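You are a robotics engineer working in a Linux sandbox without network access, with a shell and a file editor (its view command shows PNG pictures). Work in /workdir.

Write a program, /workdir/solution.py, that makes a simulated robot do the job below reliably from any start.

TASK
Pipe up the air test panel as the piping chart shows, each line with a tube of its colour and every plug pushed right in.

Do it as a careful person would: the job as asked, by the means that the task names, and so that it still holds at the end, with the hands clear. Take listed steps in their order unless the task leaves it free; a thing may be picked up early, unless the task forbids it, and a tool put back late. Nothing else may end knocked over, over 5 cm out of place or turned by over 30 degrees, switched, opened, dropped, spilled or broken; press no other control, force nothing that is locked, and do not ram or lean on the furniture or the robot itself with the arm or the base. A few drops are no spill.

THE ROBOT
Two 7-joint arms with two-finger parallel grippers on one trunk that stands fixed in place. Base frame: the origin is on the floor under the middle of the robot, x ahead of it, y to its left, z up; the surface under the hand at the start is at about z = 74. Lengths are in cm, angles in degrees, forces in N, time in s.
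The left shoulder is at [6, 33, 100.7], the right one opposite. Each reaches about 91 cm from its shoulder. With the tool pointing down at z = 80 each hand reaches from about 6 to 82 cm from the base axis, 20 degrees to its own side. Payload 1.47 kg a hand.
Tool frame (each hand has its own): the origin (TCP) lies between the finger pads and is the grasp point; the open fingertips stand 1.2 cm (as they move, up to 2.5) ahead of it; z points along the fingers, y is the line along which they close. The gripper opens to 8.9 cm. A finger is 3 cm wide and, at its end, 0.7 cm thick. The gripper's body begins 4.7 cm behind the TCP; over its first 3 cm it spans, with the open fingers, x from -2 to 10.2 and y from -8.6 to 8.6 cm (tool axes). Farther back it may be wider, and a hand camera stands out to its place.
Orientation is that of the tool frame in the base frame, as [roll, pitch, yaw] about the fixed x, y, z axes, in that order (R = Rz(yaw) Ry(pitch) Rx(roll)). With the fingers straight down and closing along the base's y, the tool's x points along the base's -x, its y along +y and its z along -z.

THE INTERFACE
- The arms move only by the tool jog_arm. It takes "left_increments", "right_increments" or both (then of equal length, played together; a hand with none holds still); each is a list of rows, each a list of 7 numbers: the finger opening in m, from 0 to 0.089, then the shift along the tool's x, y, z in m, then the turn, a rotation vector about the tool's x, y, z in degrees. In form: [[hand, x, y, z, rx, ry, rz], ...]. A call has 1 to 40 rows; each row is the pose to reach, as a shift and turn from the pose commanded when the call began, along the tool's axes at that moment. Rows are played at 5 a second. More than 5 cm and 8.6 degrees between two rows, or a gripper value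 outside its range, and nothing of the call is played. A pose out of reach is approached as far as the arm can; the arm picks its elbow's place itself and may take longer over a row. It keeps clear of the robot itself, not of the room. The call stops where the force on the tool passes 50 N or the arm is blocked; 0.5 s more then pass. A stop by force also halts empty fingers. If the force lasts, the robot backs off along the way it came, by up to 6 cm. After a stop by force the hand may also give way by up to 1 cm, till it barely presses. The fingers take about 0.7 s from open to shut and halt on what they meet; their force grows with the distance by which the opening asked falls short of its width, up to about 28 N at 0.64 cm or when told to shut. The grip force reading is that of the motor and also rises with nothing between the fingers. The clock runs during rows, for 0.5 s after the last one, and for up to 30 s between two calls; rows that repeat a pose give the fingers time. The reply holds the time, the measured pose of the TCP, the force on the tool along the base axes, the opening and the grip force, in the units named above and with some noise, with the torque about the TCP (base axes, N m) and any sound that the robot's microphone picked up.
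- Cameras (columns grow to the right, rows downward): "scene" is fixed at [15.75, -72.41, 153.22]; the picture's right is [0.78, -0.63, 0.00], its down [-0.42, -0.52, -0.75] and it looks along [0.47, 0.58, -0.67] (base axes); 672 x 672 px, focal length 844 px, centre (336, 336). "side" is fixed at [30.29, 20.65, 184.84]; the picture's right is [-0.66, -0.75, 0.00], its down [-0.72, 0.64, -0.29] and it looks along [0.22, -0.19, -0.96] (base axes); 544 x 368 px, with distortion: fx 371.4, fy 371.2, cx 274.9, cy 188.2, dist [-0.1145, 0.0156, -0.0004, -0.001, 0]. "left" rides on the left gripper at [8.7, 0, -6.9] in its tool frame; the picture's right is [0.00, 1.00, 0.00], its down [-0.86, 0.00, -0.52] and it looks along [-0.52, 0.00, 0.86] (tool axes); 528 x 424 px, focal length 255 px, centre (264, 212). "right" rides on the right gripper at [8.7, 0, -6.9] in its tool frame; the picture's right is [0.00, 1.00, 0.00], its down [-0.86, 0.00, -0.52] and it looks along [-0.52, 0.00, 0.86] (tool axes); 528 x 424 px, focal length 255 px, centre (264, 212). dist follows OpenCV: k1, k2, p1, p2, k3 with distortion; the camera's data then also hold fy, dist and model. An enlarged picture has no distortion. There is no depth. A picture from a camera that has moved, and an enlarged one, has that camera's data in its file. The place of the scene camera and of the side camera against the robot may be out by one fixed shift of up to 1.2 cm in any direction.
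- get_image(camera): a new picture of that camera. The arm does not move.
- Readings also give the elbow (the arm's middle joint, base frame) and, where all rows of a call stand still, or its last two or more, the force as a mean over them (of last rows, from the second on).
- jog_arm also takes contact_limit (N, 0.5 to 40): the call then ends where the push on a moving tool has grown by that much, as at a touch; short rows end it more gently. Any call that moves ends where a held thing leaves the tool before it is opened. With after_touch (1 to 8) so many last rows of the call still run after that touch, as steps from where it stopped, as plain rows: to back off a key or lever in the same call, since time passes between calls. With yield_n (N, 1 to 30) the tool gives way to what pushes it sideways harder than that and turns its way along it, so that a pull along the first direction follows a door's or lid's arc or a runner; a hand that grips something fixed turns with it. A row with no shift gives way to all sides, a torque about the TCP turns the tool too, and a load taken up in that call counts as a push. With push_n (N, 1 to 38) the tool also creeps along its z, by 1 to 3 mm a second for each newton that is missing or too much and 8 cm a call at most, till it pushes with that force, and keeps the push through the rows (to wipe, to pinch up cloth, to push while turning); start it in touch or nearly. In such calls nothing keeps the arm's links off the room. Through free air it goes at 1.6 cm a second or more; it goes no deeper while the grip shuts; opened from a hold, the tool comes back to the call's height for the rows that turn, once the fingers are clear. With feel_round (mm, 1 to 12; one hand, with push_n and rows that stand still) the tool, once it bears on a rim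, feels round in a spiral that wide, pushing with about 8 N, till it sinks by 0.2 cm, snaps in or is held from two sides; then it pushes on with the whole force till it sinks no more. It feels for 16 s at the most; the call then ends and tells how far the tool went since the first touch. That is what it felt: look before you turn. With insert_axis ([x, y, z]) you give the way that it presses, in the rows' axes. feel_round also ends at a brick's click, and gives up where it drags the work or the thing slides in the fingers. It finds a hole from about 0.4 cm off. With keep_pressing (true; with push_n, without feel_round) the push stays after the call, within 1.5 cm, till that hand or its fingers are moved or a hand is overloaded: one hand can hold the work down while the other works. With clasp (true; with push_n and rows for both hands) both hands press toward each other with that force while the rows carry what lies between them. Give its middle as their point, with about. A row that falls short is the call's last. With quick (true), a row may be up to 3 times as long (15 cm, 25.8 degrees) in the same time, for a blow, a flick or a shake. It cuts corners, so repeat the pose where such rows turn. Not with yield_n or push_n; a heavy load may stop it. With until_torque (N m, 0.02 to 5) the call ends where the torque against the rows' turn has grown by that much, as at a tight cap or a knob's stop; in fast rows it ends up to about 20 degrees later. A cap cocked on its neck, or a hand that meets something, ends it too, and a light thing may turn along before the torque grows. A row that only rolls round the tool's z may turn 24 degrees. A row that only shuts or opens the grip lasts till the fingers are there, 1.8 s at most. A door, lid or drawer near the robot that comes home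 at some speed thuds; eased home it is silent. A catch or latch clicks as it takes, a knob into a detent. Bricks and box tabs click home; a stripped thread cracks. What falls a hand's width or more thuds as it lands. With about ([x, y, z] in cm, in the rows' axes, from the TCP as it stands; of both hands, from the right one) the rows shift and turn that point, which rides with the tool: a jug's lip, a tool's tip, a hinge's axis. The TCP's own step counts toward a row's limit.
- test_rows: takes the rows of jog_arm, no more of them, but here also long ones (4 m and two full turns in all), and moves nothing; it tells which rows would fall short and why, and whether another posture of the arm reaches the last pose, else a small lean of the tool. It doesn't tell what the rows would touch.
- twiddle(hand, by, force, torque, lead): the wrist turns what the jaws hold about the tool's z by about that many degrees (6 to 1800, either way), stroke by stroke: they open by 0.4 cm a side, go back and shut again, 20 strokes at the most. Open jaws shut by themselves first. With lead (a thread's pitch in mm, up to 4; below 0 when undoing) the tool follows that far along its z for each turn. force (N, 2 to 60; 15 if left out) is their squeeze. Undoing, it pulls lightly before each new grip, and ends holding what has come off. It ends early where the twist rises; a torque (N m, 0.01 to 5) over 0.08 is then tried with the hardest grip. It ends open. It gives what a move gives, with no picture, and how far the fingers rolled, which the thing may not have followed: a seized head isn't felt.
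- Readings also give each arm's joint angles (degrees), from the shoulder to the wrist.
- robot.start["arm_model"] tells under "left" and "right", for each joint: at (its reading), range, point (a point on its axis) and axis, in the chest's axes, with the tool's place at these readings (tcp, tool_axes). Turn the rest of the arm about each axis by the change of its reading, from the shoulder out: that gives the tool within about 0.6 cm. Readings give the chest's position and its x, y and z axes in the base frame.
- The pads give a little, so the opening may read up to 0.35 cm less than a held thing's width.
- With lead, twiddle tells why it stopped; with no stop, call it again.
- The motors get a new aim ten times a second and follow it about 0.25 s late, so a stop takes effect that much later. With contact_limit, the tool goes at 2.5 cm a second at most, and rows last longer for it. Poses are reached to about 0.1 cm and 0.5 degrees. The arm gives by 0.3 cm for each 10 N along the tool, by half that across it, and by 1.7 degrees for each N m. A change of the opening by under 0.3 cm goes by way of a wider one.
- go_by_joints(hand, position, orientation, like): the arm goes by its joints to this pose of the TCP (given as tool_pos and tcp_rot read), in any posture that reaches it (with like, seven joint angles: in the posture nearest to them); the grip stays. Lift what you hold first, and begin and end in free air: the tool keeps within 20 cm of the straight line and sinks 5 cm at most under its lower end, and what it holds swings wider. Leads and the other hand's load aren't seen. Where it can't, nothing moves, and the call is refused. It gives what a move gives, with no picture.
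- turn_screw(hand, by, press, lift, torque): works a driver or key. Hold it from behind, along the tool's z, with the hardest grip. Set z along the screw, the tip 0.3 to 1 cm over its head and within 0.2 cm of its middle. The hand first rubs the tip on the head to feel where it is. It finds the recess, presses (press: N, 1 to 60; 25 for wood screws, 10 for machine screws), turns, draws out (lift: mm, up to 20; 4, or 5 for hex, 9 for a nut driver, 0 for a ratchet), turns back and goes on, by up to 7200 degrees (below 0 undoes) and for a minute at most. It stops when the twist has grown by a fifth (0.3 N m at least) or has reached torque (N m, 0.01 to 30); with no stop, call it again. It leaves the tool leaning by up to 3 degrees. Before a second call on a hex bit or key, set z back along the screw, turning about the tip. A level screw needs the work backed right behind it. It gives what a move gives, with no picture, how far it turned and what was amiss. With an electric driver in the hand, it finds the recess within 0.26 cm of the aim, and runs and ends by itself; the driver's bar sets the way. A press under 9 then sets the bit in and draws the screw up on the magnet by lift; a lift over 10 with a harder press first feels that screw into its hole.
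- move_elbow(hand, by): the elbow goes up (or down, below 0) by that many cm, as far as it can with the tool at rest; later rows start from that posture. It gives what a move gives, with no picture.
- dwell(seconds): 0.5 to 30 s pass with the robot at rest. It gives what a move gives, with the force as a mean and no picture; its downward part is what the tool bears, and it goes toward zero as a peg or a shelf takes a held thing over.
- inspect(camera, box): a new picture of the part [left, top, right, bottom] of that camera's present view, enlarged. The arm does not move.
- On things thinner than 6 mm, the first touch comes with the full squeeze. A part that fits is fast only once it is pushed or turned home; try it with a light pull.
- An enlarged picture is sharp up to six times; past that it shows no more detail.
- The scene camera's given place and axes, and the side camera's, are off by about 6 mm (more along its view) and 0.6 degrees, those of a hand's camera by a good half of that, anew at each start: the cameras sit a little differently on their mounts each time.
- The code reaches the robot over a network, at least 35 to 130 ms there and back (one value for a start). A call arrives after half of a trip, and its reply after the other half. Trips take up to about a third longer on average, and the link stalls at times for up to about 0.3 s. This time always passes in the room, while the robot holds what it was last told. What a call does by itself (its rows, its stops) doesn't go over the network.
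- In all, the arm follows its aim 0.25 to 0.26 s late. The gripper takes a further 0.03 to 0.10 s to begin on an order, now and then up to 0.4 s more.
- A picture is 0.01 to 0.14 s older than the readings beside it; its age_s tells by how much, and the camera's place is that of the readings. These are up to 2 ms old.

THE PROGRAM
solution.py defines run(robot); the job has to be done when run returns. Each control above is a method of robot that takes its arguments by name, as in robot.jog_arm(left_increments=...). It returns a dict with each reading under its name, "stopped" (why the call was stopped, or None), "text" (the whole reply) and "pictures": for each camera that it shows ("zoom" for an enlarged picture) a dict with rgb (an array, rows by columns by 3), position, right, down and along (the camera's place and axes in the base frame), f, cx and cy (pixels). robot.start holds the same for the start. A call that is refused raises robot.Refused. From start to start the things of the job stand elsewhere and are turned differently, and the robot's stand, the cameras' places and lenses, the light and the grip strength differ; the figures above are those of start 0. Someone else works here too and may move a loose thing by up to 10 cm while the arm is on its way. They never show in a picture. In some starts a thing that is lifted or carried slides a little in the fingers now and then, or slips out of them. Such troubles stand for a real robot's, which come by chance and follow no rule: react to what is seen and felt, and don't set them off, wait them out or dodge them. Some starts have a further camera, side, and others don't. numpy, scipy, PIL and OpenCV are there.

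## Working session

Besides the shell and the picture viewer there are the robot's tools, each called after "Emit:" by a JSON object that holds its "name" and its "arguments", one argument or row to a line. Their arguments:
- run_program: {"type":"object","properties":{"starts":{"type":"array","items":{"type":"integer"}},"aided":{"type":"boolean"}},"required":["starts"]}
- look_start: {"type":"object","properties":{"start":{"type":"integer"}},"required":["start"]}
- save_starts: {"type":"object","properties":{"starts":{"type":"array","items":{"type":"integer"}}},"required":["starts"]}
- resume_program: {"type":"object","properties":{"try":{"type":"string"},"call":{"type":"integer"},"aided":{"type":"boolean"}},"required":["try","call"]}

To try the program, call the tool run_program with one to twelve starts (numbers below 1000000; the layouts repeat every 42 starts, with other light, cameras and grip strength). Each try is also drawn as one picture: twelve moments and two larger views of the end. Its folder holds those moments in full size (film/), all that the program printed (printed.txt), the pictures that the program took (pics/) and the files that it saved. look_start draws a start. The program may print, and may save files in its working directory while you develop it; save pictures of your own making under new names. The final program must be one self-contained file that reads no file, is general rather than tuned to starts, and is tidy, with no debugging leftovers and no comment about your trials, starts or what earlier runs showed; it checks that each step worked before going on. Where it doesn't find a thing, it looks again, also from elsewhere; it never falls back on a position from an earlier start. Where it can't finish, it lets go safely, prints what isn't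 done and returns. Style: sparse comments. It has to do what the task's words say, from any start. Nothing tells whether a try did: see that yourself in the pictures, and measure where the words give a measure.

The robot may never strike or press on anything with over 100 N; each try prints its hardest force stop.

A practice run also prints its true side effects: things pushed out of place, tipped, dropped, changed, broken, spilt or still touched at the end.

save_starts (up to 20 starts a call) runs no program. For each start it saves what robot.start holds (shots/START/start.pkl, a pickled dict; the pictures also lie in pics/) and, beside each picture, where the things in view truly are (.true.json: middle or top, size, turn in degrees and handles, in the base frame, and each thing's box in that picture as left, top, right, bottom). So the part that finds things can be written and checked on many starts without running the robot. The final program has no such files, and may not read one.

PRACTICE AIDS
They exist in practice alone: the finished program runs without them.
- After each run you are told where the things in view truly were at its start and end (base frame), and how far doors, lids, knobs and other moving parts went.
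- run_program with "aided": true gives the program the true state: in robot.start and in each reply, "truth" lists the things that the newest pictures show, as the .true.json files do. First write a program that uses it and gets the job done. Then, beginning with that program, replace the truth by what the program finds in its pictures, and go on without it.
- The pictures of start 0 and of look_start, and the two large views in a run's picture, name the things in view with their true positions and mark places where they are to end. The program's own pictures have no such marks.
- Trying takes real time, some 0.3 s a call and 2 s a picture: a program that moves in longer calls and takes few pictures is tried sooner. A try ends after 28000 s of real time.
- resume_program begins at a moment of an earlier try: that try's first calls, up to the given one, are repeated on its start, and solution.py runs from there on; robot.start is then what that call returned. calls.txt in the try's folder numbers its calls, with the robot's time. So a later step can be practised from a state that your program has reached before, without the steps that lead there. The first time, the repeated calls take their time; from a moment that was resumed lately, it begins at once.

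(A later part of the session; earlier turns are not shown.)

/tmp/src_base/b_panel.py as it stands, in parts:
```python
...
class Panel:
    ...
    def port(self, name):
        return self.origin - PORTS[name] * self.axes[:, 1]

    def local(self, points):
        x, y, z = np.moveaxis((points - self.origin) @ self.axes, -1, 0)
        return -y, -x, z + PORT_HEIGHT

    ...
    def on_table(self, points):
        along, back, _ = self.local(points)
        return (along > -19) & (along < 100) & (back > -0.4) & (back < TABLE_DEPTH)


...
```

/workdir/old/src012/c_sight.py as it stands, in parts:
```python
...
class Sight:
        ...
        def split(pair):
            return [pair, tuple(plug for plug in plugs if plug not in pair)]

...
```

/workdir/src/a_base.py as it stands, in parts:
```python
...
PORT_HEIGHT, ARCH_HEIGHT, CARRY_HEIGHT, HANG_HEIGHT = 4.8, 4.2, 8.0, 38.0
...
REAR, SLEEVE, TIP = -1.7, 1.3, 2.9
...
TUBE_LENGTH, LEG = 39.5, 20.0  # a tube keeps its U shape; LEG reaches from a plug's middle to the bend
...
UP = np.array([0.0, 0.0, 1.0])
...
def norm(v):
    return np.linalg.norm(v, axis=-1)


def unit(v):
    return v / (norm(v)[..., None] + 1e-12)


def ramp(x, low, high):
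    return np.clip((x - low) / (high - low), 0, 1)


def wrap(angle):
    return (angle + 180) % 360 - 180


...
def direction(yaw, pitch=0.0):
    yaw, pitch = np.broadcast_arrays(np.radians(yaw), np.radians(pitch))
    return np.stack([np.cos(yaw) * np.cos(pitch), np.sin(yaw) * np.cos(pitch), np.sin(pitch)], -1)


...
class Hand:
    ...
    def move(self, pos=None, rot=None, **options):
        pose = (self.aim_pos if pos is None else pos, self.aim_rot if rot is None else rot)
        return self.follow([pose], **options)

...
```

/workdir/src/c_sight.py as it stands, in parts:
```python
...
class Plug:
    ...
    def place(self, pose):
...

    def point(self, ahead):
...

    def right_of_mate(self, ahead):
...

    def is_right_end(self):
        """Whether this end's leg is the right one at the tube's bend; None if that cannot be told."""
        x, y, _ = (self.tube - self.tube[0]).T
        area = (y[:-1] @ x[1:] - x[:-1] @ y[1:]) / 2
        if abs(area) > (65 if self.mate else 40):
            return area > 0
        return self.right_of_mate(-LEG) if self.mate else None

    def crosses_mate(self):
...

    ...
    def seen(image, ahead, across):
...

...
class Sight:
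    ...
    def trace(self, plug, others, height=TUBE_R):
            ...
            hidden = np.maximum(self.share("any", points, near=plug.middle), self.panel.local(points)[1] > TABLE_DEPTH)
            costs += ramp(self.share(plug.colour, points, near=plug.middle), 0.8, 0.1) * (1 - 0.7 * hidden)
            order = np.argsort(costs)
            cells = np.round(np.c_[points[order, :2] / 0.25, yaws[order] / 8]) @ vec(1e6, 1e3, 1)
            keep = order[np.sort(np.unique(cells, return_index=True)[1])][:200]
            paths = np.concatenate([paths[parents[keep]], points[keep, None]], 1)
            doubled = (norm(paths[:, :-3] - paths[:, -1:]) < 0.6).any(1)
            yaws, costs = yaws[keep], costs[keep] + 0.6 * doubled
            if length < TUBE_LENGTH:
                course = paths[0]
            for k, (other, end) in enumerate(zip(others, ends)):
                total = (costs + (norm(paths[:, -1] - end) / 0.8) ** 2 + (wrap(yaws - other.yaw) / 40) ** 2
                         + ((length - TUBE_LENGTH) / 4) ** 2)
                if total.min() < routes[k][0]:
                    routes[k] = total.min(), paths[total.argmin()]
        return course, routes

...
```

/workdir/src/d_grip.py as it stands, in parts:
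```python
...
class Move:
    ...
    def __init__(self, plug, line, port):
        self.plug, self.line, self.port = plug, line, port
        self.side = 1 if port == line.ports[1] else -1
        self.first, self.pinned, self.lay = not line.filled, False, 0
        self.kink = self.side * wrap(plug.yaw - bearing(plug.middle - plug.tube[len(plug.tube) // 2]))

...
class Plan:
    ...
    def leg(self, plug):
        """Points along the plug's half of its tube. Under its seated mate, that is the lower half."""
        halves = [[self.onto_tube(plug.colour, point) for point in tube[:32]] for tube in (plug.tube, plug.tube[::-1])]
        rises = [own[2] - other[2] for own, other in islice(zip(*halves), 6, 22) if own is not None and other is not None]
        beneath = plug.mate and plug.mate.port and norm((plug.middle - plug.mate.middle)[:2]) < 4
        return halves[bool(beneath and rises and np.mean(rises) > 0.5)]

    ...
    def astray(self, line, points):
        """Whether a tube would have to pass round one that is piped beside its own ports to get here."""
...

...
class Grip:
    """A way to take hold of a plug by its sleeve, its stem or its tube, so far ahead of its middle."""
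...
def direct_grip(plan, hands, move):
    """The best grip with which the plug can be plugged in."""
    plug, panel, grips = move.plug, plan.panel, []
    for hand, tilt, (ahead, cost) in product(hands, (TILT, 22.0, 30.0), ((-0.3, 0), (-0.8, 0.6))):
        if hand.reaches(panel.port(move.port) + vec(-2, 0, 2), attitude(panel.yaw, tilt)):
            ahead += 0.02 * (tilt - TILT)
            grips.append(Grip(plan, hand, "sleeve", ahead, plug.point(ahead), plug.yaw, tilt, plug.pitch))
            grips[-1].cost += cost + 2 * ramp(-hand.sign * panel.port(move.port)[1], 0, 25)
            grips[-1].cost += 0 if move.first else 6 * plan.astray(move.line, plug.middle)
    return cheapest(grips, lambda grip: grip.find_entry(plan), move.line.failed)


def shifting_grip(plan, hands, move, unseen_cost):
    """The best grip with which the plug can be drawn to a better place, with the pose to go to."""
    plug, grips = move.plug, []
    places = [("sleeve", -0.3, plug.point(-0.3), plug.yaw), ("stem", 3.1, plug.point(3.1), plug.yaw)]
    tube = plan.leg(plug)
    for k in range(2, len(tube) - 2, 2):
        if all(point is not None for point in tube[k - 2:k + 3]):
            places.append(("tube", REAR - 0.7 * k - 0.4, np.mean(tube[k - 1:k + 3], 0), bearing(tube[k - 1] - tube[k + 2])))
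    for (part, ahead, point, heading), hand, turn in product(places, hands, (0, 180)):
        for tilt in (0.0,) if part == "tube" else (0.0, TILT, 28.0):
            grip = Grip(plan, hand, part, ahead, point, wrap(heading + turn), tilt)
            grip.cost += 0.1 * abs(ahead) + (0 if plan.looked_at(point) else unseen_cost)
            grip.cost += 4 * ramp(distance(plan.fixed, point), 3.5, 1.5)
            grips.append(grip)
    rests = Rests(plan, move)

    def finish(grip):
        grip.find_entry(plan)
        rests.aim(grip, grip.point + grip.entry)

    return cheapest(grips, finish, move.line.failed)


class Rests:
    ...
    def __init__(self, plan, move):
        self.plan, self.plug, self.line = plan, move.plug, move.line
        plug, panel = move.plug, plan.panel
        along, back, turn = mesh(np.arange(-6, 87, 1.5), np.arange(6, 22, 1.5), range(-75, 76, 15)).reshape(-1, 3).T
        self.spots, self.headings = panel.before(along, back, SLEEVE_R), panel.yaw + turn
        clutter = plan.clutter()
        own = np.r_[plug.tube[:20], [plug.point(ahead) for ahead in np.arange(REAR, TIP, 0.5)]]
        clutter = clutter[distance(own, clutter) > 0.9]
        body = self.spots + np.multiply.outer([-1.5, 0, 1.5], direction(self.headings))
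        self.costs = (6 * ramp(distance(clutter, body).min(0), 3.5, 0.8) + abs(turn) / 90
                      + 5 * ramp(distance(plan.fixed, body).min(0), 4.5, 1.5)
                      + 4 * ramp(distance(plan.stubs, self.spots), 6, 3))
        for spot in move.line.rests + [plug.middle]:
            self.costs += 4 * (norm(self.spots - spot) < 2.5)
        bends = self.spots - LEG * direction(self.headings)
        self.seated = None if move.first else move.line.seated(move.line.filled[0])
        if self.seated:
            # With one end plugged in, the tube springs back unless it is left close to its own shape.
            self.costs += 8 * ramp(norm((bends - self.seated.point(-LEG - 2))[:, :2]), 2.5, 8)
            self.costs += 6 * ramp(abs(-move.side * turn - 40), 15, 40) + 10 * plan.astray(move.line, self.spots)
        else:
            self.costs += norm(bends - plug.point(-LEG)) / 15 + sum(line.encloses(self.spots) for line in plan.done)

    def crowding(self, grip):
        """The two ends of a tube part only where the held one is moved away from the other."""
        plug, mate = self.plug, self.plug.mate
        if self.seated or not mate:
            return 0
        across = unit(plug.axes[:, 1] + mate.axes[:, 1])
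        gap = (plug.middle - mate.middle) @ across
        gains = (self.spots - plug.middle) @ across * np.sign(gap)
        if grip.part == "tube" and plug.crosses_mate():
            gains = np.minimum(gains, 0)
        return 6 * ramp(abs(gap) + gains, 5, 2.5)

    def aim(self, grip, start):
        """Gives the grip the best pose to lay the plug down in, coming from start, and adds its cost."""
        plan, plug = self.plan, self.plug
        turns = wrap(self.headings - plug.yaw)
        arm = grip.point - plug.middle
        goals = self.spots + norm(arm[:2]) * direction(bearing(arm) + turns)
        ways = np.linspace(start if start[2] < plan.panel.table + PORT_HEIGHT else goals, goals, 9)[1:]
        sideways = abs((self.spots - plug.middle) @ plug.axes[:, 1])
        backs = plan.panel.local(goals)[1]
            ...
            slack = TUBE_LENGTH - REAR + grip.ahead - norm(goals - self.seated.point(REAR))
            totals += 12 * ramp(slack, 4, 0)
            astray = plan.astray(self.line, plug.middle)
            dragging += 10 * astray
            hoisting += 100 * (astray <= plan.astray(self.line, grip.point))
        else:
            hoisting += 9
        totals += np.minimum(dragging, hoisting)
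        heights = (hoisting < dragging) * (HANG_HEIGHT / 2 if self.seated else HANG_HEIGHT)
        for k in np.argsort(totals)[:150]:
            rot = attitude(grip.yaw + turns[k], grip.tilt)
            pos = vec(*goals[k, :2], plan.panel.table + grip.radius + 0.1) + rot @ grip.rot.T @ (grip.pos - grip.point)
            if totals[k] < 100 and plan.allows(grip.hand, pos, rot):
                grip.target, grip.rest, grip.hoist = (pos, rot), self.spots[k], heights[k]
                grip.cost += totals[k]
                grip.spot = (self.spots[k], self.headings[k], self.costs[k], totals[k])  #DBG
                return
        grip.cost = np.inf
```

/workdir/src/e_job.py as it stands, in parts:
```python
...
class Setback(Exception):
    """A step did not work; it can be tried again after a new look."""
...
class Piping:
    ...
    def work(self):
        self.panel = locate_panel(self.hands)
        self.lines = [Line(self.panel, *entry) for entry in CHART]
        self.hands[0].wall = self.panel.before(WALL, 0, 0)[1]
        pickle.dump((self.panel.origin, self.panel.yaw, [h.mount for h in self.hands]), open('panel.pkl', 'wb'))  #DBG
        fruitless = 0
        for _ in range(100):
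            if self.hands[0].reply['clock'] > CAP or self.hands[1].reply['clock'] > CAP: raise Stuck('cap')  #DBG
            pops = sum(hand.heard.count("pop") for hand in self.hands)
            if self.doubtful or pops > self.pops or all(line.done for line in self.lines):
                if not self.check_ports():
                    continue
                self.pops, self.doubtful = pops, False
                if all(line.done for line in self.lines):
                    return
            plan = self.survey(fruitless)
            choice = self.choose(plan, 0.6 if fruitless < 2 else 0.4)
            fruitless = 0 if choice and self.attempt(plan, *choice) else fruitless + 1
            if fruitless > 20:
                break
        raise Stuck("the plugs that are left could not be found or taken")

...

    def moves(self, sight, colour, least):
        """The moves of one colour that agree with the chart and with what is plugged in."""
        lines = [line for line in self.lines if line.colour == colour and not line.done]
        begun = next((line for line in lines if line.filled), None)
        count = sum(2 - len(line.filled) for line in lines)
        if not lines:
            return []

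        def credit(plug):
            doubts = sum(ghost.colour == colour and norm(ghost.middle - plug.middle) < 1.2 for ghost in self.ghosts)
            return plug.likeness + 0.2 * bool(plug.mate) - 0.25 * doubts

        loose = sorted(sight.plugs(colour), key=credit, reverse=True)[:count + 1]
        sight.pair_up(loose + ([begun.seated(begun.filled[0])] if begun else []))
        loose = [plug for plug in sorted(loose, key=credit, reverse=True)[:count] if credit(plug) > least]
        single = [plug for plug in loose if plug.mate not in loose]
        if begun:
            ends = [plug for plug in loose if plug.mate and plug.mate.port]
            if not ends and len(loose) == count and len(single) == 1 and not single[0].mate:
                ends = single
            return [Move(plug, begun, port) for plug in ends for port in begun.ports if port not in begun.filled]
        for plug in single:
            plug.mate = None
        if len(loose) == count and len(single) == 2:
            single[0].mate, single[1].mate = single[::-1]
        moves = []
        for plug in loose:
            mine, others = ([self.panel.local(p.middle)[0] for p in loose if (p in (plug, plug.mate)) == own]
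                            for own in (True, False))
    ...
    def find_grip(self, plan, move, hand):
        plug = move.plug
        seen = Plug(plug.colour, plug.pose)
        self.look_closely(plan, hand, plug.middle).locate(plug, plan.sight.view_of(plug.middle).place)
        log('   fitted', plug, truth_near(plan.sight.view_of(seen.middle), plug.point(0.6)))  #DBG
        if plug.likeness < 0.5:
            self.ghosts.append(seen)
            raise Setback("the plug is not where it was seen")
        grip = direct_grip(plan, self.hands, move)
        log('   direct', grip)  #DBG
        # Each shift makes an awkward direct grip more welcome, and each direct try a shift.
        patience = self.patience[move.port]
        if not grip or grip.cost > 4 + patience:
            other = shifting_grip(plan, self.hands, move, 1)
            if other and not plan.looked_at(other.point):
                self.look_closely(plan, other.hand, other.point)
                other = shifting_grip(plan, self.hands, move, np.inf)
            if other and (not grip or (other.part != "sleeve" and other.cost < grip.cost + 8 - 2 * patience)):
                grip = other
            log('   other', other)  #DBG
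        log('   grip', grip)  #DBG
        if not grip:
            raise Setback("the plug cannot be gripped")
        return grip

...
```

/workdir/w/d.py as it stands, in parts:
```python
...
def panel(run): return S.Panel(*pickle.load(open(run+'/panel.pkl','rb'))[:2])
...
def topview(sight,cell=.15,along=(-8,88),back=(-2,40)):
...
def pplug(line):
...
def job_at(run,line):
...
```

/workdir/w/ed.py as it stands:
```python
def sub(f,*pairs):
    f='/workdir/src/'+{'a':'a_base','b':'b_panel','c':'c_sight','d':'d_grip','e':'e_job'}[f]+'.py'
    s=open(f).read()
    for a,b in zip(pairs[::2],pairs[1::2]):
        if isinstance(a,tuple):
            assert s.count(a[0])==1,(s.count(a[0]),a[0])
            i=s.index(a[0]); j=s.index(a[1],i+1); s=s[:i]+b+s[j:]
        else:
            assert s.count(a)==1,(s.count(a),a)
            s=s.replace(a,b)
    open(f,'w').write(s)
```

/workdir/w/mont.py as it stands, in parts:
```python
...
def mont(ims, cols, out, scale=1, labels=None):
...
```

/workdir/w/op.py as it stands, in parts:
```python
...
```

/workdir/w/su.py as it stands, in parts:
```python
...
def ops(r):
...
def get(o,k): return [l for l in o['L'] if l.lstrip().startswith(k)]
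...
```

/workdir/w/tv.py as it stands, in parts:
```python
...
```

```bash
cd /workdir && ./py w/op.py 032 1979:30,33 | cut -c1-150 | grep -v CLOSE | head -42; grep 'lower end' runs/032_start1979/log.txt | cut -c1-170; grep -h 'PUSHED' runs/032_*/log.txt | awk '{print $3,$7}' | sort | uniq -c | sort -k3 -n | awk '{printf "%s/%s/%s ",$1,$2,$3}'
```

```text
== 1979 30
HANDLE 1554.8 <blue [70.3 2.9 74.65] y27.2 p0.0 L0.93> GATE SHUT left tries 9
 fitted <blue [68.73 0.82 79.57] y30.2 p0.0 L0.99> []
 direct None
 other <tube shift right [57.8 -1.51 77.2 ] y3 t0.0 open2.1 a-13.3 rooms[1.95 1.95] entry[0. 0.] c14.3>
 grip <tube shift right [57.8 -1.51 77.2 ] y3 t0.0 open2.1 a-13.3 rooms[1.95 1.95] entry[0. 0.] c14.3>
 . 1575.7 r 57.8 -1.6 81 | 180 0 3 | F 1 0 -0 g2.13
 . 1578.2 r 57.7 -1.5 78.7 | 180 0 3 | F 0 0 -0 g2.13
 down [-0.06 0.01 0.01] [ 0.18 0.07 -0.09]
 . 1580.0 r 57.7 -1.5 78.7 | 180 0 3 | F -0 -0 -0 g0.53
 pinched 0.53
 gap 0.53
 shift to [45. 0.55 75.85] (array([50.02, -9.44, 74.65]), -45.15776891762978, 8.81113451492067, 11.923038090468708)
 . 1581.0 r 57.7 -1.6 79.8 | 180 0 3 | F -1 0 -1 g0.53
 . 1581.8 r 57.8 -1.6 79.8 | 180 0 3 | F -2 -0 -0 g0.53
 . 1583.0 r 57.6 -1.5 79.8 | 180 -0 -1 | F 2 1 0 g0.53 'stopped': "stopped in row 2 (right hand): the force on the tool changed by as muc
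 TUG [2.2 1.1 0.2]
 . 1584.2 r 57.2 -1.4 79.8 | -180 -0 -5 | F -3 0 -1 g0.53 'stopped': "stopped in row 2 (right hand): the force on the tool changed by as muc
 TUG [-2.6 0.2 -0.8]
 . 1589.9 r 45.2 0.6 77 | -180 0 -72 | F -0 -0 -0 g0.53 'heard': 'pop'}
 . 1591.5 r 45.3 0.6 76.5 | -180 0 -72 | F 0 0 0 g0.53 'stopped': "stopped in row 4 (right hand): the force on the tool changed by as muc
 . 1592.8 r 45.2 0.6 76.5 | -180 0 -72 | F 0 -0 1 g2.65
 . 1596.8 r 45.1 0.6 85 | -180 0 -72 | F 0 -0 -0 g2.65
 . 1600.6 r 45.3 0.6 93 | -180 0 -72 | F -1 -0 1 g8.9
 . 1603.6 r 32 -36 108 | 180 -15 -0 | F -0 -1 -0 g8.9
 . 1605.7 l 62.6 39.1 92 | -180 -15 -0 | F 1 0 -1 g8.82
 . 1607.2 l 62.4 30 92.1 | -180 -15 -0 | F -0 1 -1 g8.82
 SEAT REGULATOR OUT black 0.08 0.65 0.47 [238, 239]
 SEAT PRESS UP white 0.0 0.66 0.44 [238, 239]
 SEAT PRESS DOWN blue 0.04 1.0 0.55 [238, 239]
 . 1608.7 l 62.5 14.1 92.1 | -180 -15 -0 | F 1 -0 -0 g8.82
 . 1610.3 l 62.5 5.1 91.9 | 180 -15 -0 | F 0 -0 -0 g8.82
 SEAT VALVE IN black 0.0 0.8 0.52 [240, 241]
 SEAT VALVE A white 0.0 0.86 0.48 [240, 241]
 SEAT VALVE B blue 0.0 1.0 0.58 [240, 241]
 SEAT VALVE C white 0.04 0.66 0.37 [240, 241]
 . 1612.7 l 32 36 108 | 180 -15 0 | F 0 1 1 g8.82
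 . 1615.8 r 62.4 -5.6 92.1 | 180 -15 0 | F -1 -1 -1 g8.9
 . 1617.1 r 62.5 -14.4 92.2 | -180 -15 0 | F 0 1 -1 g8.9
 SEAT VALVE D blue -0.04 0.0 0.25 [242, 243]
EMPTY VALVE D
 SEAT VALVE E red -0.08 1.0 0.5 [242, 243]
   lower end VALVE D [<blue [57.6  -5.64 74.75] y71.0 p-4.2 L1.00>, <blue [59.58 -6.71 74.79] y41.8 p5.8 L1.00>]
   lower end VALVE D [<blue [ 52.48 -25.66  74.84] y42.8 p8.2 L0.99>, <blue [ 50.23 -25.31  74.75] y73.2 p-4.2 L0.95>]
   lower end VALVE D [<blue [ 49.94 -19.82  74.65] y75.5 p-0.0 L0.96>, <blue [ 51.7  -20.82  74.75] y47.6 p4.4 L0.94>]
   lower end VALVE D [<blue [ 51.85 -13.43  74.79] y48.6 p5.8 L0.97>, <blue [ 49.98 -12.43  74.65] y77.2 p-0.0 L0.99>]
   lower end VALVE A [<white [60.68 40.8  74.65] y-14.8 p-0.0 L0.91>, <white [59.44 36.69 74.65] y-13.2 p0.0 L0.53>]
   lower end VALVE D [<blue [49.99  2.37 74.65] y78.0 p-0.0 L0.97>, <blue [51.95  1.56 74.77] y48.2 p5.3 L0.98>]
   lower end VALVE D [<blue [49.87  8.56 74.75] y78.3 p-4.4 L0.97>, <blue [51.72  7.61 74.65] y49.7 p0.0 L0.95>]
   lower end VALVE D [<blue [52.94  6.56 74.78] y70.2 p-5.5 L0.94>, <blue [54.55  5.44 74.78] y42.4 p5.7 L0.91>]
   lower end VALVE D [<blue [57.47  4.14 74.76] y41.2 p4.6 L0.91>, <blue [55.9   5.28 74.8 ] y69.8 p-6.3 L0.95>]
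   lower end VALVE D [<blue [55.95  0.68 74.79] y69.6 p-6.0 L0.95>, <blue [57.57 -0.46 74.81] y42.0 p6.9 L0.92>]
   lower end VALVE D [<blue [ 48.23 -11.22  74.65] y-73.4 p0.0 L1.00>, <blue [50.98 -9.4  74.65] y-42.9 p-0.0 L1.00>]
   lower end VALVE D [<blue [ 60.59 -10.46  74.77] y-25.8 p-4.9 L1.00>, <blue [ 58.97 -13.01  75.09] y-53.0 p0.0 L1.00>]
1/True/-8.2 1/True/-8.1 1/True/-7.7 2/True/-7.6 1/True/-7.5 2/True/-7.3 2/True/-7.2 2/True/-7.1 2/True/-7.0 2/True/-6.9 2/True/-6.8 1/True/-6.7 1/True/-6.6 2/True/-6.5 1/True/-6.4 4/True/-6.3 4/True/-6.2 1/True/-6.1 5/True/-6.0 4/True/-5.9 9/True/-5.8 2/True/-5.7 3/True/-5.6 2/True/-5.5 7/True/-5.4 1/True/-5.3 4/True/-5.2 5/True/-5.1 8/True/-5.0 7/True/-4.9 2/True/-4.8 5/True/-4.7 7/True/-4.6 11/True/-4.5 4/True/-4.4 9/True/-4.3 5/True/-4.2 7/True/-4.1 1/False/-4.0 7/True/-4.0 8/True/-3.9 3/True/-3.8 5/True/-3.7 7/True/-3.6 1/True/-3.5 
```

```bash
cd /workdir && ./py - <<'EOF'
from ed import *
sub('d','''        beneath = plug.mate and plug.mate.port and norm((plug.middle - plug.mate.middle)[:2]) < 4
''','''        beneath = plug.mate and plug.mate.port and norm(plug.middle + 4 * UP - plug.mate.middle) < 3.5
''',
('''        """The two ends of a tube part only where''','''    def aim(self'''),'''        """The two ends of a tube part only where the held one is moved out to its own side."""
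        plug, mate = self.plug, self.plug.mate
        if self.seated or not mate:
            return 0
        outward = unit(plug.axes[:, 1] + mate.axes[:, 1]) * (-1 if plug.is_right_end() else 1)
        return 6 * ramp((self.spots - mate.middle) @ outward, 5, 2.5) + 3 * (self.on_top and grip.part == "tube")

''',
'''        self.plan, self.plug, self.line = plan, move.plug, move.line
''','''        self.plan, self.plug, self.line = plan, move.plug, move.line
        self.on_top = move.first and move.plug.crosses_mate() and not move.pinned
''',
'''        heights = (hoisting < dragging) * (HANG_HEIGHT / 2 if self.seated else HANG_HEIGHT)
''','''        heights = np.where(hoisting < dragging, HANG_HEIGHT / (1 + bool(self.seated)), 3.5 * self.on_top)
''','''            grips[-1].cost += 0 if move.first else 6 * plan.astray(move.line, plug.middle)
''','''            grips[-1].cost += 8 * move.pinned if move.first else 6 * plan.astray(move.line, plug.middle)
''')
sub('e','''        if plug.likeness < 0.5:
            self.ghosts.append(seen)
            raise Setback("the plug is not where it was seen")
        grip = direct_grip(plan, self.hands, move)
''','''        seated = (norm(plan.stubs - plug.middle) < 0.9).any()
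        hidden = plug.likeness < 0.5
        if seated or hidden:
            # A plug that is seen again at the end of its tube can still be drawn out by that.
            seen_again = plug.mate and self.doubts(seen)
            self.ghosts.append(seen)
            if seated or not seen_again:
                raise Setback("the plug is not where it was seen")
            plug.place(seen.pose)
        grip = None if hidden else direct_grip(plan, self.hands, move)
''',
'''        def credit(plug):
            doubts = sum(ghost.colour == colour and norm(ghost.middle - plug.middle) < 1.2 for ghost in self.ghosts)
            return plug.likeness + 0.2 * bool(plug.mate) - 0.25 * doubts
''','''        def credit(plug):
            return plug.likeness + 0.2 * bool(plug.mate) - 0.25 * self.doubts(plug)
''',
'''    def moves(self, sight, colour, least):
''','''    def doubts(self, plug):
        """How often a close look has found no such plug here."""
        return sum(ghost.colour == plug.colour and norm(ghost.middle - plug.middle) < 1.2 for ghost in self.ghosts)

    def moves(self, sight, colour, least):
''',
'''                ends = single
''','''                ends = [plug for plug in single if norm(plug.middle - self.panel.port(begun.filled[0])) < TUBE_LENGTH]
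''',
'''            if fruitless > 20:
                break
''','''            if fruitless % len(self.SURVEYS) == len(self.SURVEYS) - 1:
                self.ghosts.clear()
            if fruitless > 20:
                break
''')
sub('d','''    places = [("sleeve", -0.3, plug.point(-0.3), plug.yaw), ("stem", 3.1, plug.point(3.1), plug.yaw)]
''','''    places = [(part, ahead, plug.point(ahead), plug.yaw) for part, ahead in (("sleeve", -0.3), ("stem", 3.1))
              if plug.likeness >= 0.5]
''')
EOF
./py - <<'EOF'
from su import *
from S import *
ims=[];lab=[]
for r in sorted(glob.glob('runs/032_*')):
    for k,o in enumerate(ops(r)):
        for l in get(o,'lower end'):
            a,b=[pplug(x+'>') for x in l.split('>')[:2]]
            a.mate=b; b.mate=a
            if a.right_of_mate(REAR)==a.right_of_mate(-LEG) or abs(wrap(a.yaw-b.yaw))<15:
                print(r[14:],k,l.strip())
                j,plan=job_at(r,o['sv']); ms=j.moves(plan.sight,a.colour,.6); c=j.panel.local(a.middle)[0]
                im,px=topview(plan.sight,.15,along=(c-20,c+20),back=(-2,36))
                for m in ms:
                    if norm(m.plug.middle-a.middle)<1.5: cv2.polylines(im,[px(m.plug.tube[:40])],False,(0,255,0),1); cv2.polylines(im,[px(m.plug.tube[39:])],False,(255,0,255),1)
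                ims.append(im); lab.append(f'{r[14:]}:{k}')
mont(ims,6,'/tmp/a.png',1,lab)
EOF
```

```text
1979 9 lower end VALVE A [<white [60.68 40.8  74.65] y-14.8 p-0.0 L0.91>, <white [59.44 36.69 74.65] y-13.2 p0.0 L0.53>]
2022 5 lower end VALVE E [<red [ 53.63 -24.63  75.16] y-0.4 p0.0 L1.00>, <red [ 52.35 -34.55  74.66] y-23.3 p-0.0 L0.99>]
2065 0 lower end REGULATOR OUT [<black [45.92 -9.69 74.69] y-5.7 p0.0 L0.73>, <black [46.38 -4.93 74.69] y-5.4 p-0.0 L0.92>]
```

View /tmp/a.png

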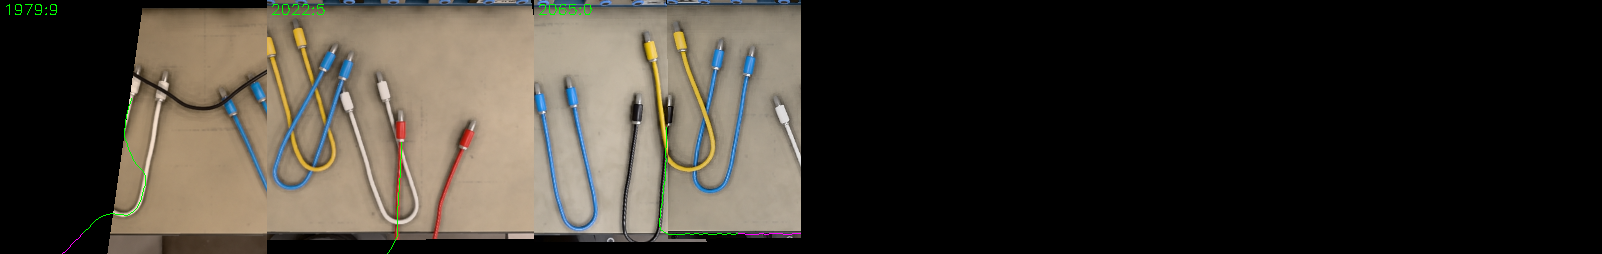

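```bash
cd /workdir && ./py - <<'EOF'
from ed import *
sub('c','''        if abs(area) > (65 if self.mate else 40):
            return area > 0
        return self.right_of_mate(-LEG) if self.mate else None
''','''        if not self.mate:
            return area > 0 if abs(area) > 30 else None
        traced = norm((self.tube[-1] - self.mate.middle)[:2]) < 4
        return area > 0 if traced and abs(area) > 65 else self.right_of_mate(-0.75 * LEG)
''','''            if length < TUBE_LENGTH:
                course = paths[0]
''','''            if length < 10 or (length < TUBE_LENGTH and costs[0] < 8 and self.panel.on_table(paths[0, -1])):
                course = paths[0]
''')
sub('d','plug.tube[len(plug.tube) // 2]','plug.tube[:28][-1]')
EOF
./mk && ./py w/res.py 032 1979:2,330
```

```text
032_start1979 114
```

Emit:
{"name": "resume_program", "arguments": {
  "try": "032_start1979",
  "call": 114
}}

```text
start 1979: the program ran to its end; ended at 524 s after 200 calls; force stops 0; side effects: none; picture: runs/033_start1979/film.png
truly, at the start (base frame, cm): black air tube middle [52.6, 10.8, 74.4]; black plug middle [62.6, 17.5, 74.7], turned -68.0 degrees; black plug middle [64.5, 13.0, 74.7], turned -68.0 degrees; white air tube middle [49.2, 41.3, 74.4]; white plug middle [61.2, 40.7, 74.7], turned -105.0 degrees; white plug middle [60.0, 36.0, 74.7], turned -105.0 degrees; blue air tube middle [52.5, -15.1, 74.9]; blue plug middle [57.8, -5.1, 74.7], turned 162.0 degrees; blue plug middle [60.1, -6.3, 74.9], turned 131.0 degrees; white air tube middle [50.3, -15.2, 74.9]; white plug middle [62.0, -18.3, 74.7], turned -117.0 degrees; white plug middle [59.5, -23.2, 74.7], turned -119.0 degrees; blue air tube middle [48.4, 19.6, 74.4];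 blue plug middle [58.0, 26.9, 74.7], turned -64.0 degrees; blue plug middle [60.1, 22.5, 74.7], turned -64.0 degrees; red air tube middle [48.3, -24.4, 74.4]
truly, at the end (base frame, cm): black air tube middle [52.6, 10.8, 74.4]; black plug middle [62.6, 17.5, 74.7], turned -68.0 degrees; black plug middle [64.5, 13.0, 74.7], turned -68.0 degrees; white air tube middle [49.2, 41.3, 74.4]; white plug middle [61.2, 40.7, 74.7], turned -105.0 degrees; white plug middle [60.0, 36.0, 74.7], turned -105.0 degrees; blue air tube middle [59.4, -10.1, 77.5]; blue plug middle [70.4, -18.5, 78.8], turned 90.0 degrees; blue plug middle [70.4, -1.6, 78.8], turned 91.0 degrees; white air tube middle [56.5, -23.3, 75.7]; white plug middle [60.5, -9.8, 74.7], turned -31.0 degrees; white plug middle [70.4, -25.5, 78.8], turned -90.0 degrees; blue air tube middle [48.4, 19.6, 74.4]; blue plug middle [58.0, 26.9, 74.7], turned -64.0 degrees; blue plug middle [60.1, 22.5, 74.7], turned -64.0 degrees; red air tube middle [62.0, -21.0, 77.4]
Stopped: cap
Not done: black tube into REGULATOR OUT, black tube into VALVE IN, white tube into PRESS UP, white tube into VALVE A, blue tube into PRESS DOWN, blue tube into VALVE B, white tube into VALVE C, yellow tube into CUP, yellow tube into EJECTOR VAC
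```

```bash
cd /workdir && ./py w/su.py 'runs/033*' && ./py w/sh.py 033 && W=48 ./py w/tv.py 033 1979: && cp /tmp/a.png /tmp/b.png && W=48 ./py w/tv.py 032 2138:8,9,10,11,12,13,18,19,21,23,24,25 2254:6,7,8,9,10,11 && ./py - <<'EOF'
import cv2,numpy as np
a=cv2.imread('/tmp/b.png'); c=cv2.imread('/tmp/a.png'); w=max(a.shape[1],c.shape[1])
cv2.imwrite('/tmp/a.png',np.vstack([np.pad(x,((0,0),(0,w-x.shape[1]),(0,0))) for x in (a,c)]))
EOF
```

```text
1979 524.0 FAIL Stopped: cap Not done: black tube into R 0:SHUT~st[lower end][HOIST] 1:SHUT0 2:D 3:OPEN~st[EASE] 4:OPEN0 5:C~tu 6:-
033 1979:0 a3.1 gap -0.1 2.2 splay 24 | move -2.4 -7.5 turn -45 | after -0.5 -7.2 splay -10
```

View /tmp/a.png

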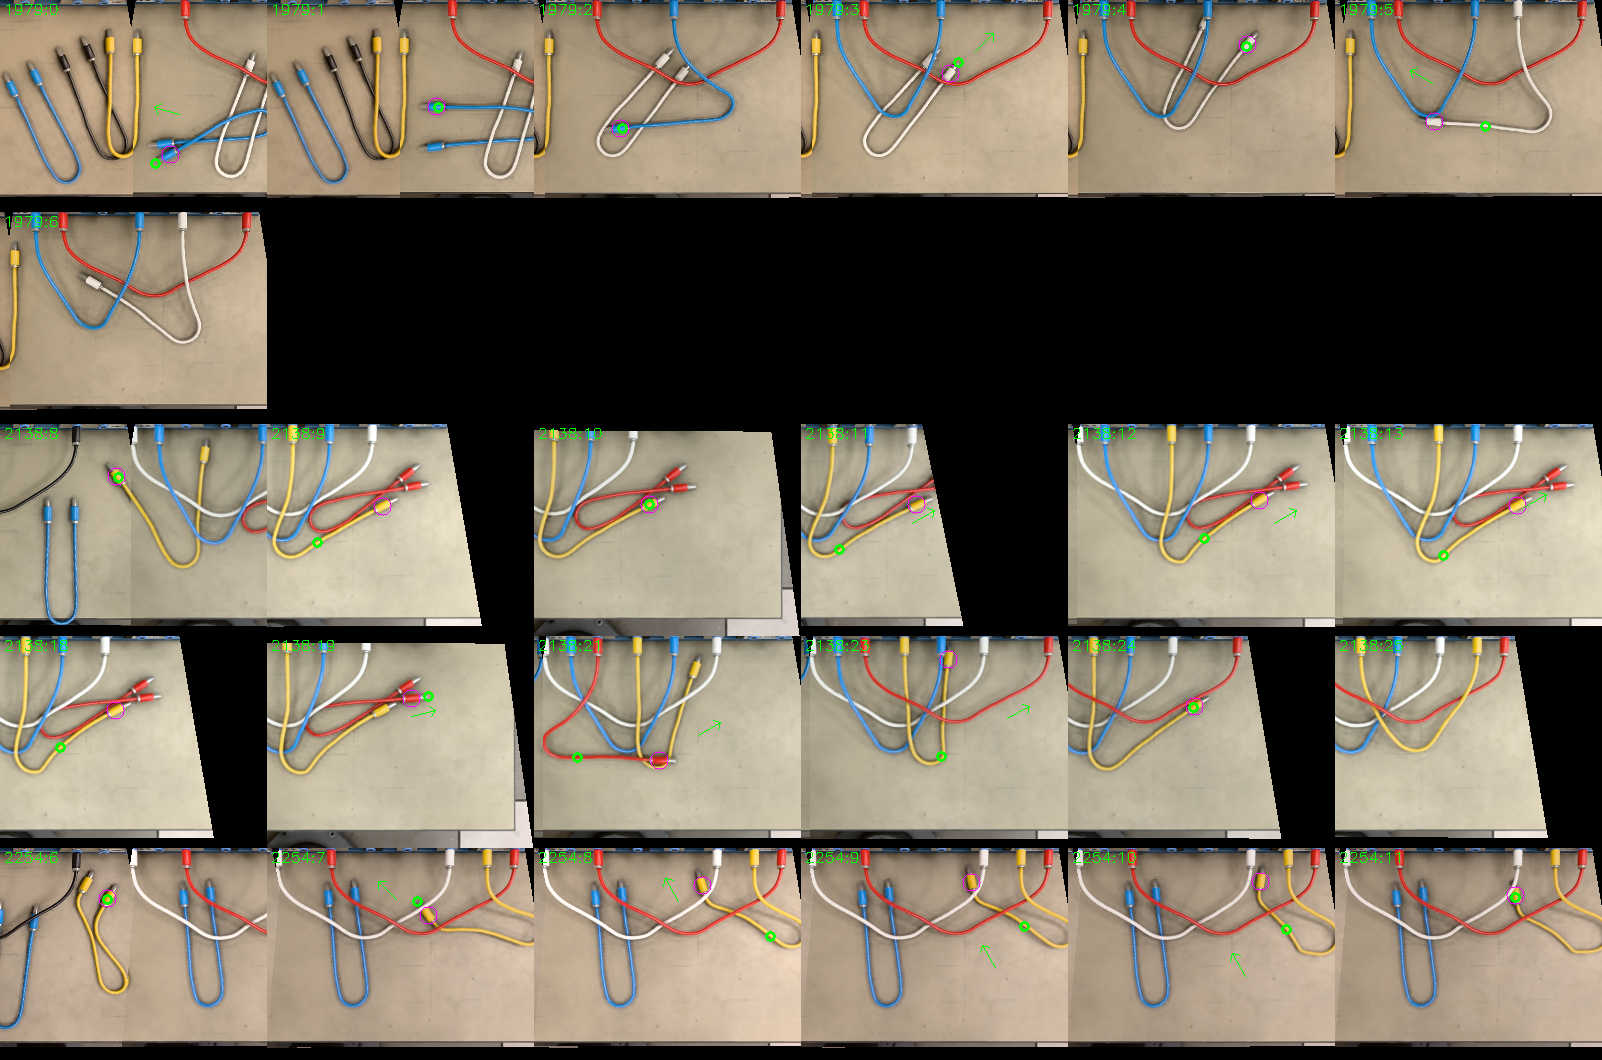

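```bash
cd /workdir && ./py w/op.py 032 2138:9,10,18 1979:8,9 2289:2 | cut -c1-170 | grep -v -e CLOSE -e other -e 'g8\.' -e HANDLE
```

```text
== 2138 9
 fitted <yellow [ 58.3 -33.16 74.69] y-61.2 p-0.0 L1.00> []
 direct <sleeve DIRECT right [ 58.22 -33.02 74.69] y-61 t22.0 open2.3 a-0.2 rooms[0.62 1.95] entry[0. 0.] c6.2>
 grip <tube shift right [ 51.77 -21.53 74.29] y-58 t0.0 open1.6 a-13.3 rooms[1.01 1.95] entry[0. 0.] c6.0>
 . 624.7 r 51.4 -21.7 78.7 | 180 0 -58 | F 0 -0 0 g1.52
 . 627.2 r 51.7 -21.6 76.9 | -180 -0 -58 | F -1 -1 5 g1.52
 down [0.16 0.06 0.34] [-0.54 -0.64 4.64]
SETBACK <run_path>.Setback: a finger landed on something
 . 629.1 r 51.7 -21.6 77 | -180 -0 -58 | F -0 -0 0 g2.62
 . 632.9 r 51.7 -21.6 84.6 | -180 0 -58 | F 1 -0 0 g2.62
== 2138 10
 fitted <yellow [ 58.49 -33.23 74.69] y-63.1 p-0.0 L1.00> []
 direct <sleeve DIRECT right [ 58.49 -33.23 74.69] y-63 t30.0 open2.3 a0.0 rooms[0.55 1.95] entry[0. 0.] c7.1>
 grip <sleeve DIRECT right [ 58.49 -33.23 74.69] y-63 t30.0 open2.3 a0.0 rooms[0.55 1.95] entry[0. 0.] c7.1>
 . 653.5 r 57.7 -32.3 79.1 | 180 -30 -63 | F -1 -0 0 g2.36
 . 656.1 r 57.8 -32.1 77.4 | -180 -30 -63 | F -1 0 6 g2.41
 down [0.09 0.13 0.42] [-0.53 0.01 6.38]
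SETBACK <run_path>.Setback: a finger landed on something
 . 658.1 r 57.7 -32.1 77.5 | -180 -30 -63 | F 0 -0 0 g2.59
 . 661.7 r 57.8 -32.1 84.4 | -180 -30 -63 | F 0 0 -0 g2.56
== 2138 18
 fitted <yellow [ 59.65 -33.17 74.69] y-61.5 p-0.0 L1.00> []
 direct <sleeve DIRECT right [ 59.51 -32.9 74.69] y-62 t15.0 open2.3 a-0.3 rooms[0.28 1.95] entry[0. 0.] c13.2>
 grip <tube shift right [ 53.06 -23.28 74.44] y-48 t0.0 open1.6 a-11.9 rooms[0.86 1.95] entry[0. 0.] c10.5>
 . 1068.4 r 52.9 -23.6 78.8 | -180 0 -48 | F -0 0 -0 g1.5
 . 1071.0 r 53 -23.4 76.9 | -180 -0 -48 | F -1 1 6 g1.5
 down [0.1 0.01 0.27] [-1.39 0.67 5.65]
SETBACK <run_path>.Setback: a finger landed on something
 . 1073.3 r 53 -23.5 76.9 | -180 -0 -48 | F 0 -0 0 g2.61
 . 1077.1 r 53 -23.4 84.7 | 180 0 -48 | F 1 -1 -0 g2.61
== 1979 8
 fitted <yellow [ 61.66 -15.76 75.18] y49.6 p-16.6 L1.00> []
 direct <sleeve DIRECT right [ 61.47 -15.98 75.27] y50 t15.0 open2.3 a-0.3 rooms[0.31 1.95] entry[0. 0.] c9.8>
 grip <stem shift right [ 63.59 -13.5 74.3 ] y50 t28.0 open1.8 a3.1 rooms[1.12 1.95] entry[0. 0.] c6.3>
 . 528.8 r 62.8 -14.5 84.8 | -180 -28 49 | F 0 -1 0 g0.28
 . 532.1 r 62.7 -14.4 78.5 | -180 -28 49 | F -1 0 0 g0.28
 . 533.1 r 62.7 -14.4 78.5 | -180 -28 49 | F -0 -0 0 g1.85
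 . 535.2 r 63 -14.5 76.9 | -180 -28 49 | F 1 -0 1 g1.85
 down [-0.03 0.02 -0.03] [ 0.76 -0.02 1.46]
 . 536.9 r 63 -14.6 76.9 | -180 -28 49 | F 1 -1 3 g1.35
 pinched 1.35
SETBACK <run_path>.Setback: the fingers do not hold the stem
 . 538.3 r 62.8 -14.4 76.9 | -180 -28 49 | F -0 0 3 g2.65
 . 542.1 r 63 -14.6 84.9 | -180 -28 49 | F 0 0 -0 g2.65
== 1979 9
 lower end VALVE A [<white [60.68 40.8 74.65] y-14.8 p-0.0 L0.91>, <white [59.44 36.69 74.65] y-13.2 p0.0 L0.53>]
 fitted <yellow [ 61.81 -15.77 75.09] y49.7 p-14.8 L1.00> []
 direct <sleeve DIRECT right [ 61.62 -15.99 75.17] y50 t15.0 open2.3 a-0.3 rooms[0.49 1.95] entry[0. 0.] c7.7>
 grip <stem shift right [ 63.75 -13.48 74.3 ] y50 t28.0 open2.1 a3.1 rooms[1.4 1.95] entry[0. 0.] c8.5>
 . 566.6 r 62.8 -14.4 85.1 | -180 -28 50 | F 1 -0 0 g0.4
 . 569.9 r 62.8 -14.4 78.6 | -180 -28 50 | F -0 1 -1 g0.4
 . 570.8 r 62.8 -14.4 78.6 | -180 -28 50 | F 0 -0 -0 g2.07
 . 573.0 r 63 -14.4 77 | -180 -28 50 | F 1 -0 1 g2.07
 down [-0.07 0.03 -0.02] [ 0.61 -0.16 1.38]
 . 575.0 r 63 -14.5 76.9 | -180 -28 50 | F 1 -1 3 g1.36
 pinched 1.36
SETBACK <run_path>.Setback: the fingers do not hold the stem
 . 576.5 r 62.9 -14.3 76.9 | -180 -28 50 | F -1 1 3 g2.62
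 . 580.3 r 62.9 -14.3 85 | -180 -28 50 | F -0 0 -0 g2.63
== 2289 2
 fitted <black [57.39 17.48 75.62] y-47.2 p-0.0 L0.91> []
 direct <sleeve DIRECT left [57.18 17.7 75.62] y-47 t15.0 open2.3 a-0.3 rooms[0.35 1.95] entry[0. 0.] c9.2>
 grip <stem shift left [59.49 15.21 75.62] y-47 t28.0 open2.3 a3.1 rooms[1.95 1.95] entry[0. 0.] c4.5>
 . 158.9 l 58.5 16.1 79.7 | 180 -28 -47 | F 1 -0 -0 g2.25
 . 161.6 l 58.5 16.2 77.4 | 180 -28 -47 | F 0 0 0 g2.25
 down [-0.16 0.12 -0.12] [0.04 0.07 0.16]
 . 163.4 l 58.5 16.2 77.4 | 180 -28 -47 | F 0 -0 0 g1.36
 pinched 1.36
SETBACK <run_path>.Setback: the fingers do not hold the stem
 . 164.9 l 58.5 16.2 77.4 | 180 -28 -47 | F 0 0 -0 g2.62
 . 168.5 l 58.5 16.1 85 | -180 -28 -47 | F 0 0 1 g2.62
```

```bash
cd /workdir && ./py - <<'EOF'
from ed import *
sub('d','''            grip = Grip(plan, hand, part, ahead, point, wrap(heading + turn), tilt)
''','''            off_sleeve = (part == "stem" and not turn) * 0.012 * tilt * direction(heading)
            grip = Grip(plan, hand, part, ahead, point + off_sleeve, wrap(heading + turn), tilt)
''')
EOF
./mk && mkdir -p old/src034 && cp src/*.py old/src034/
```

```text
(no output)
```

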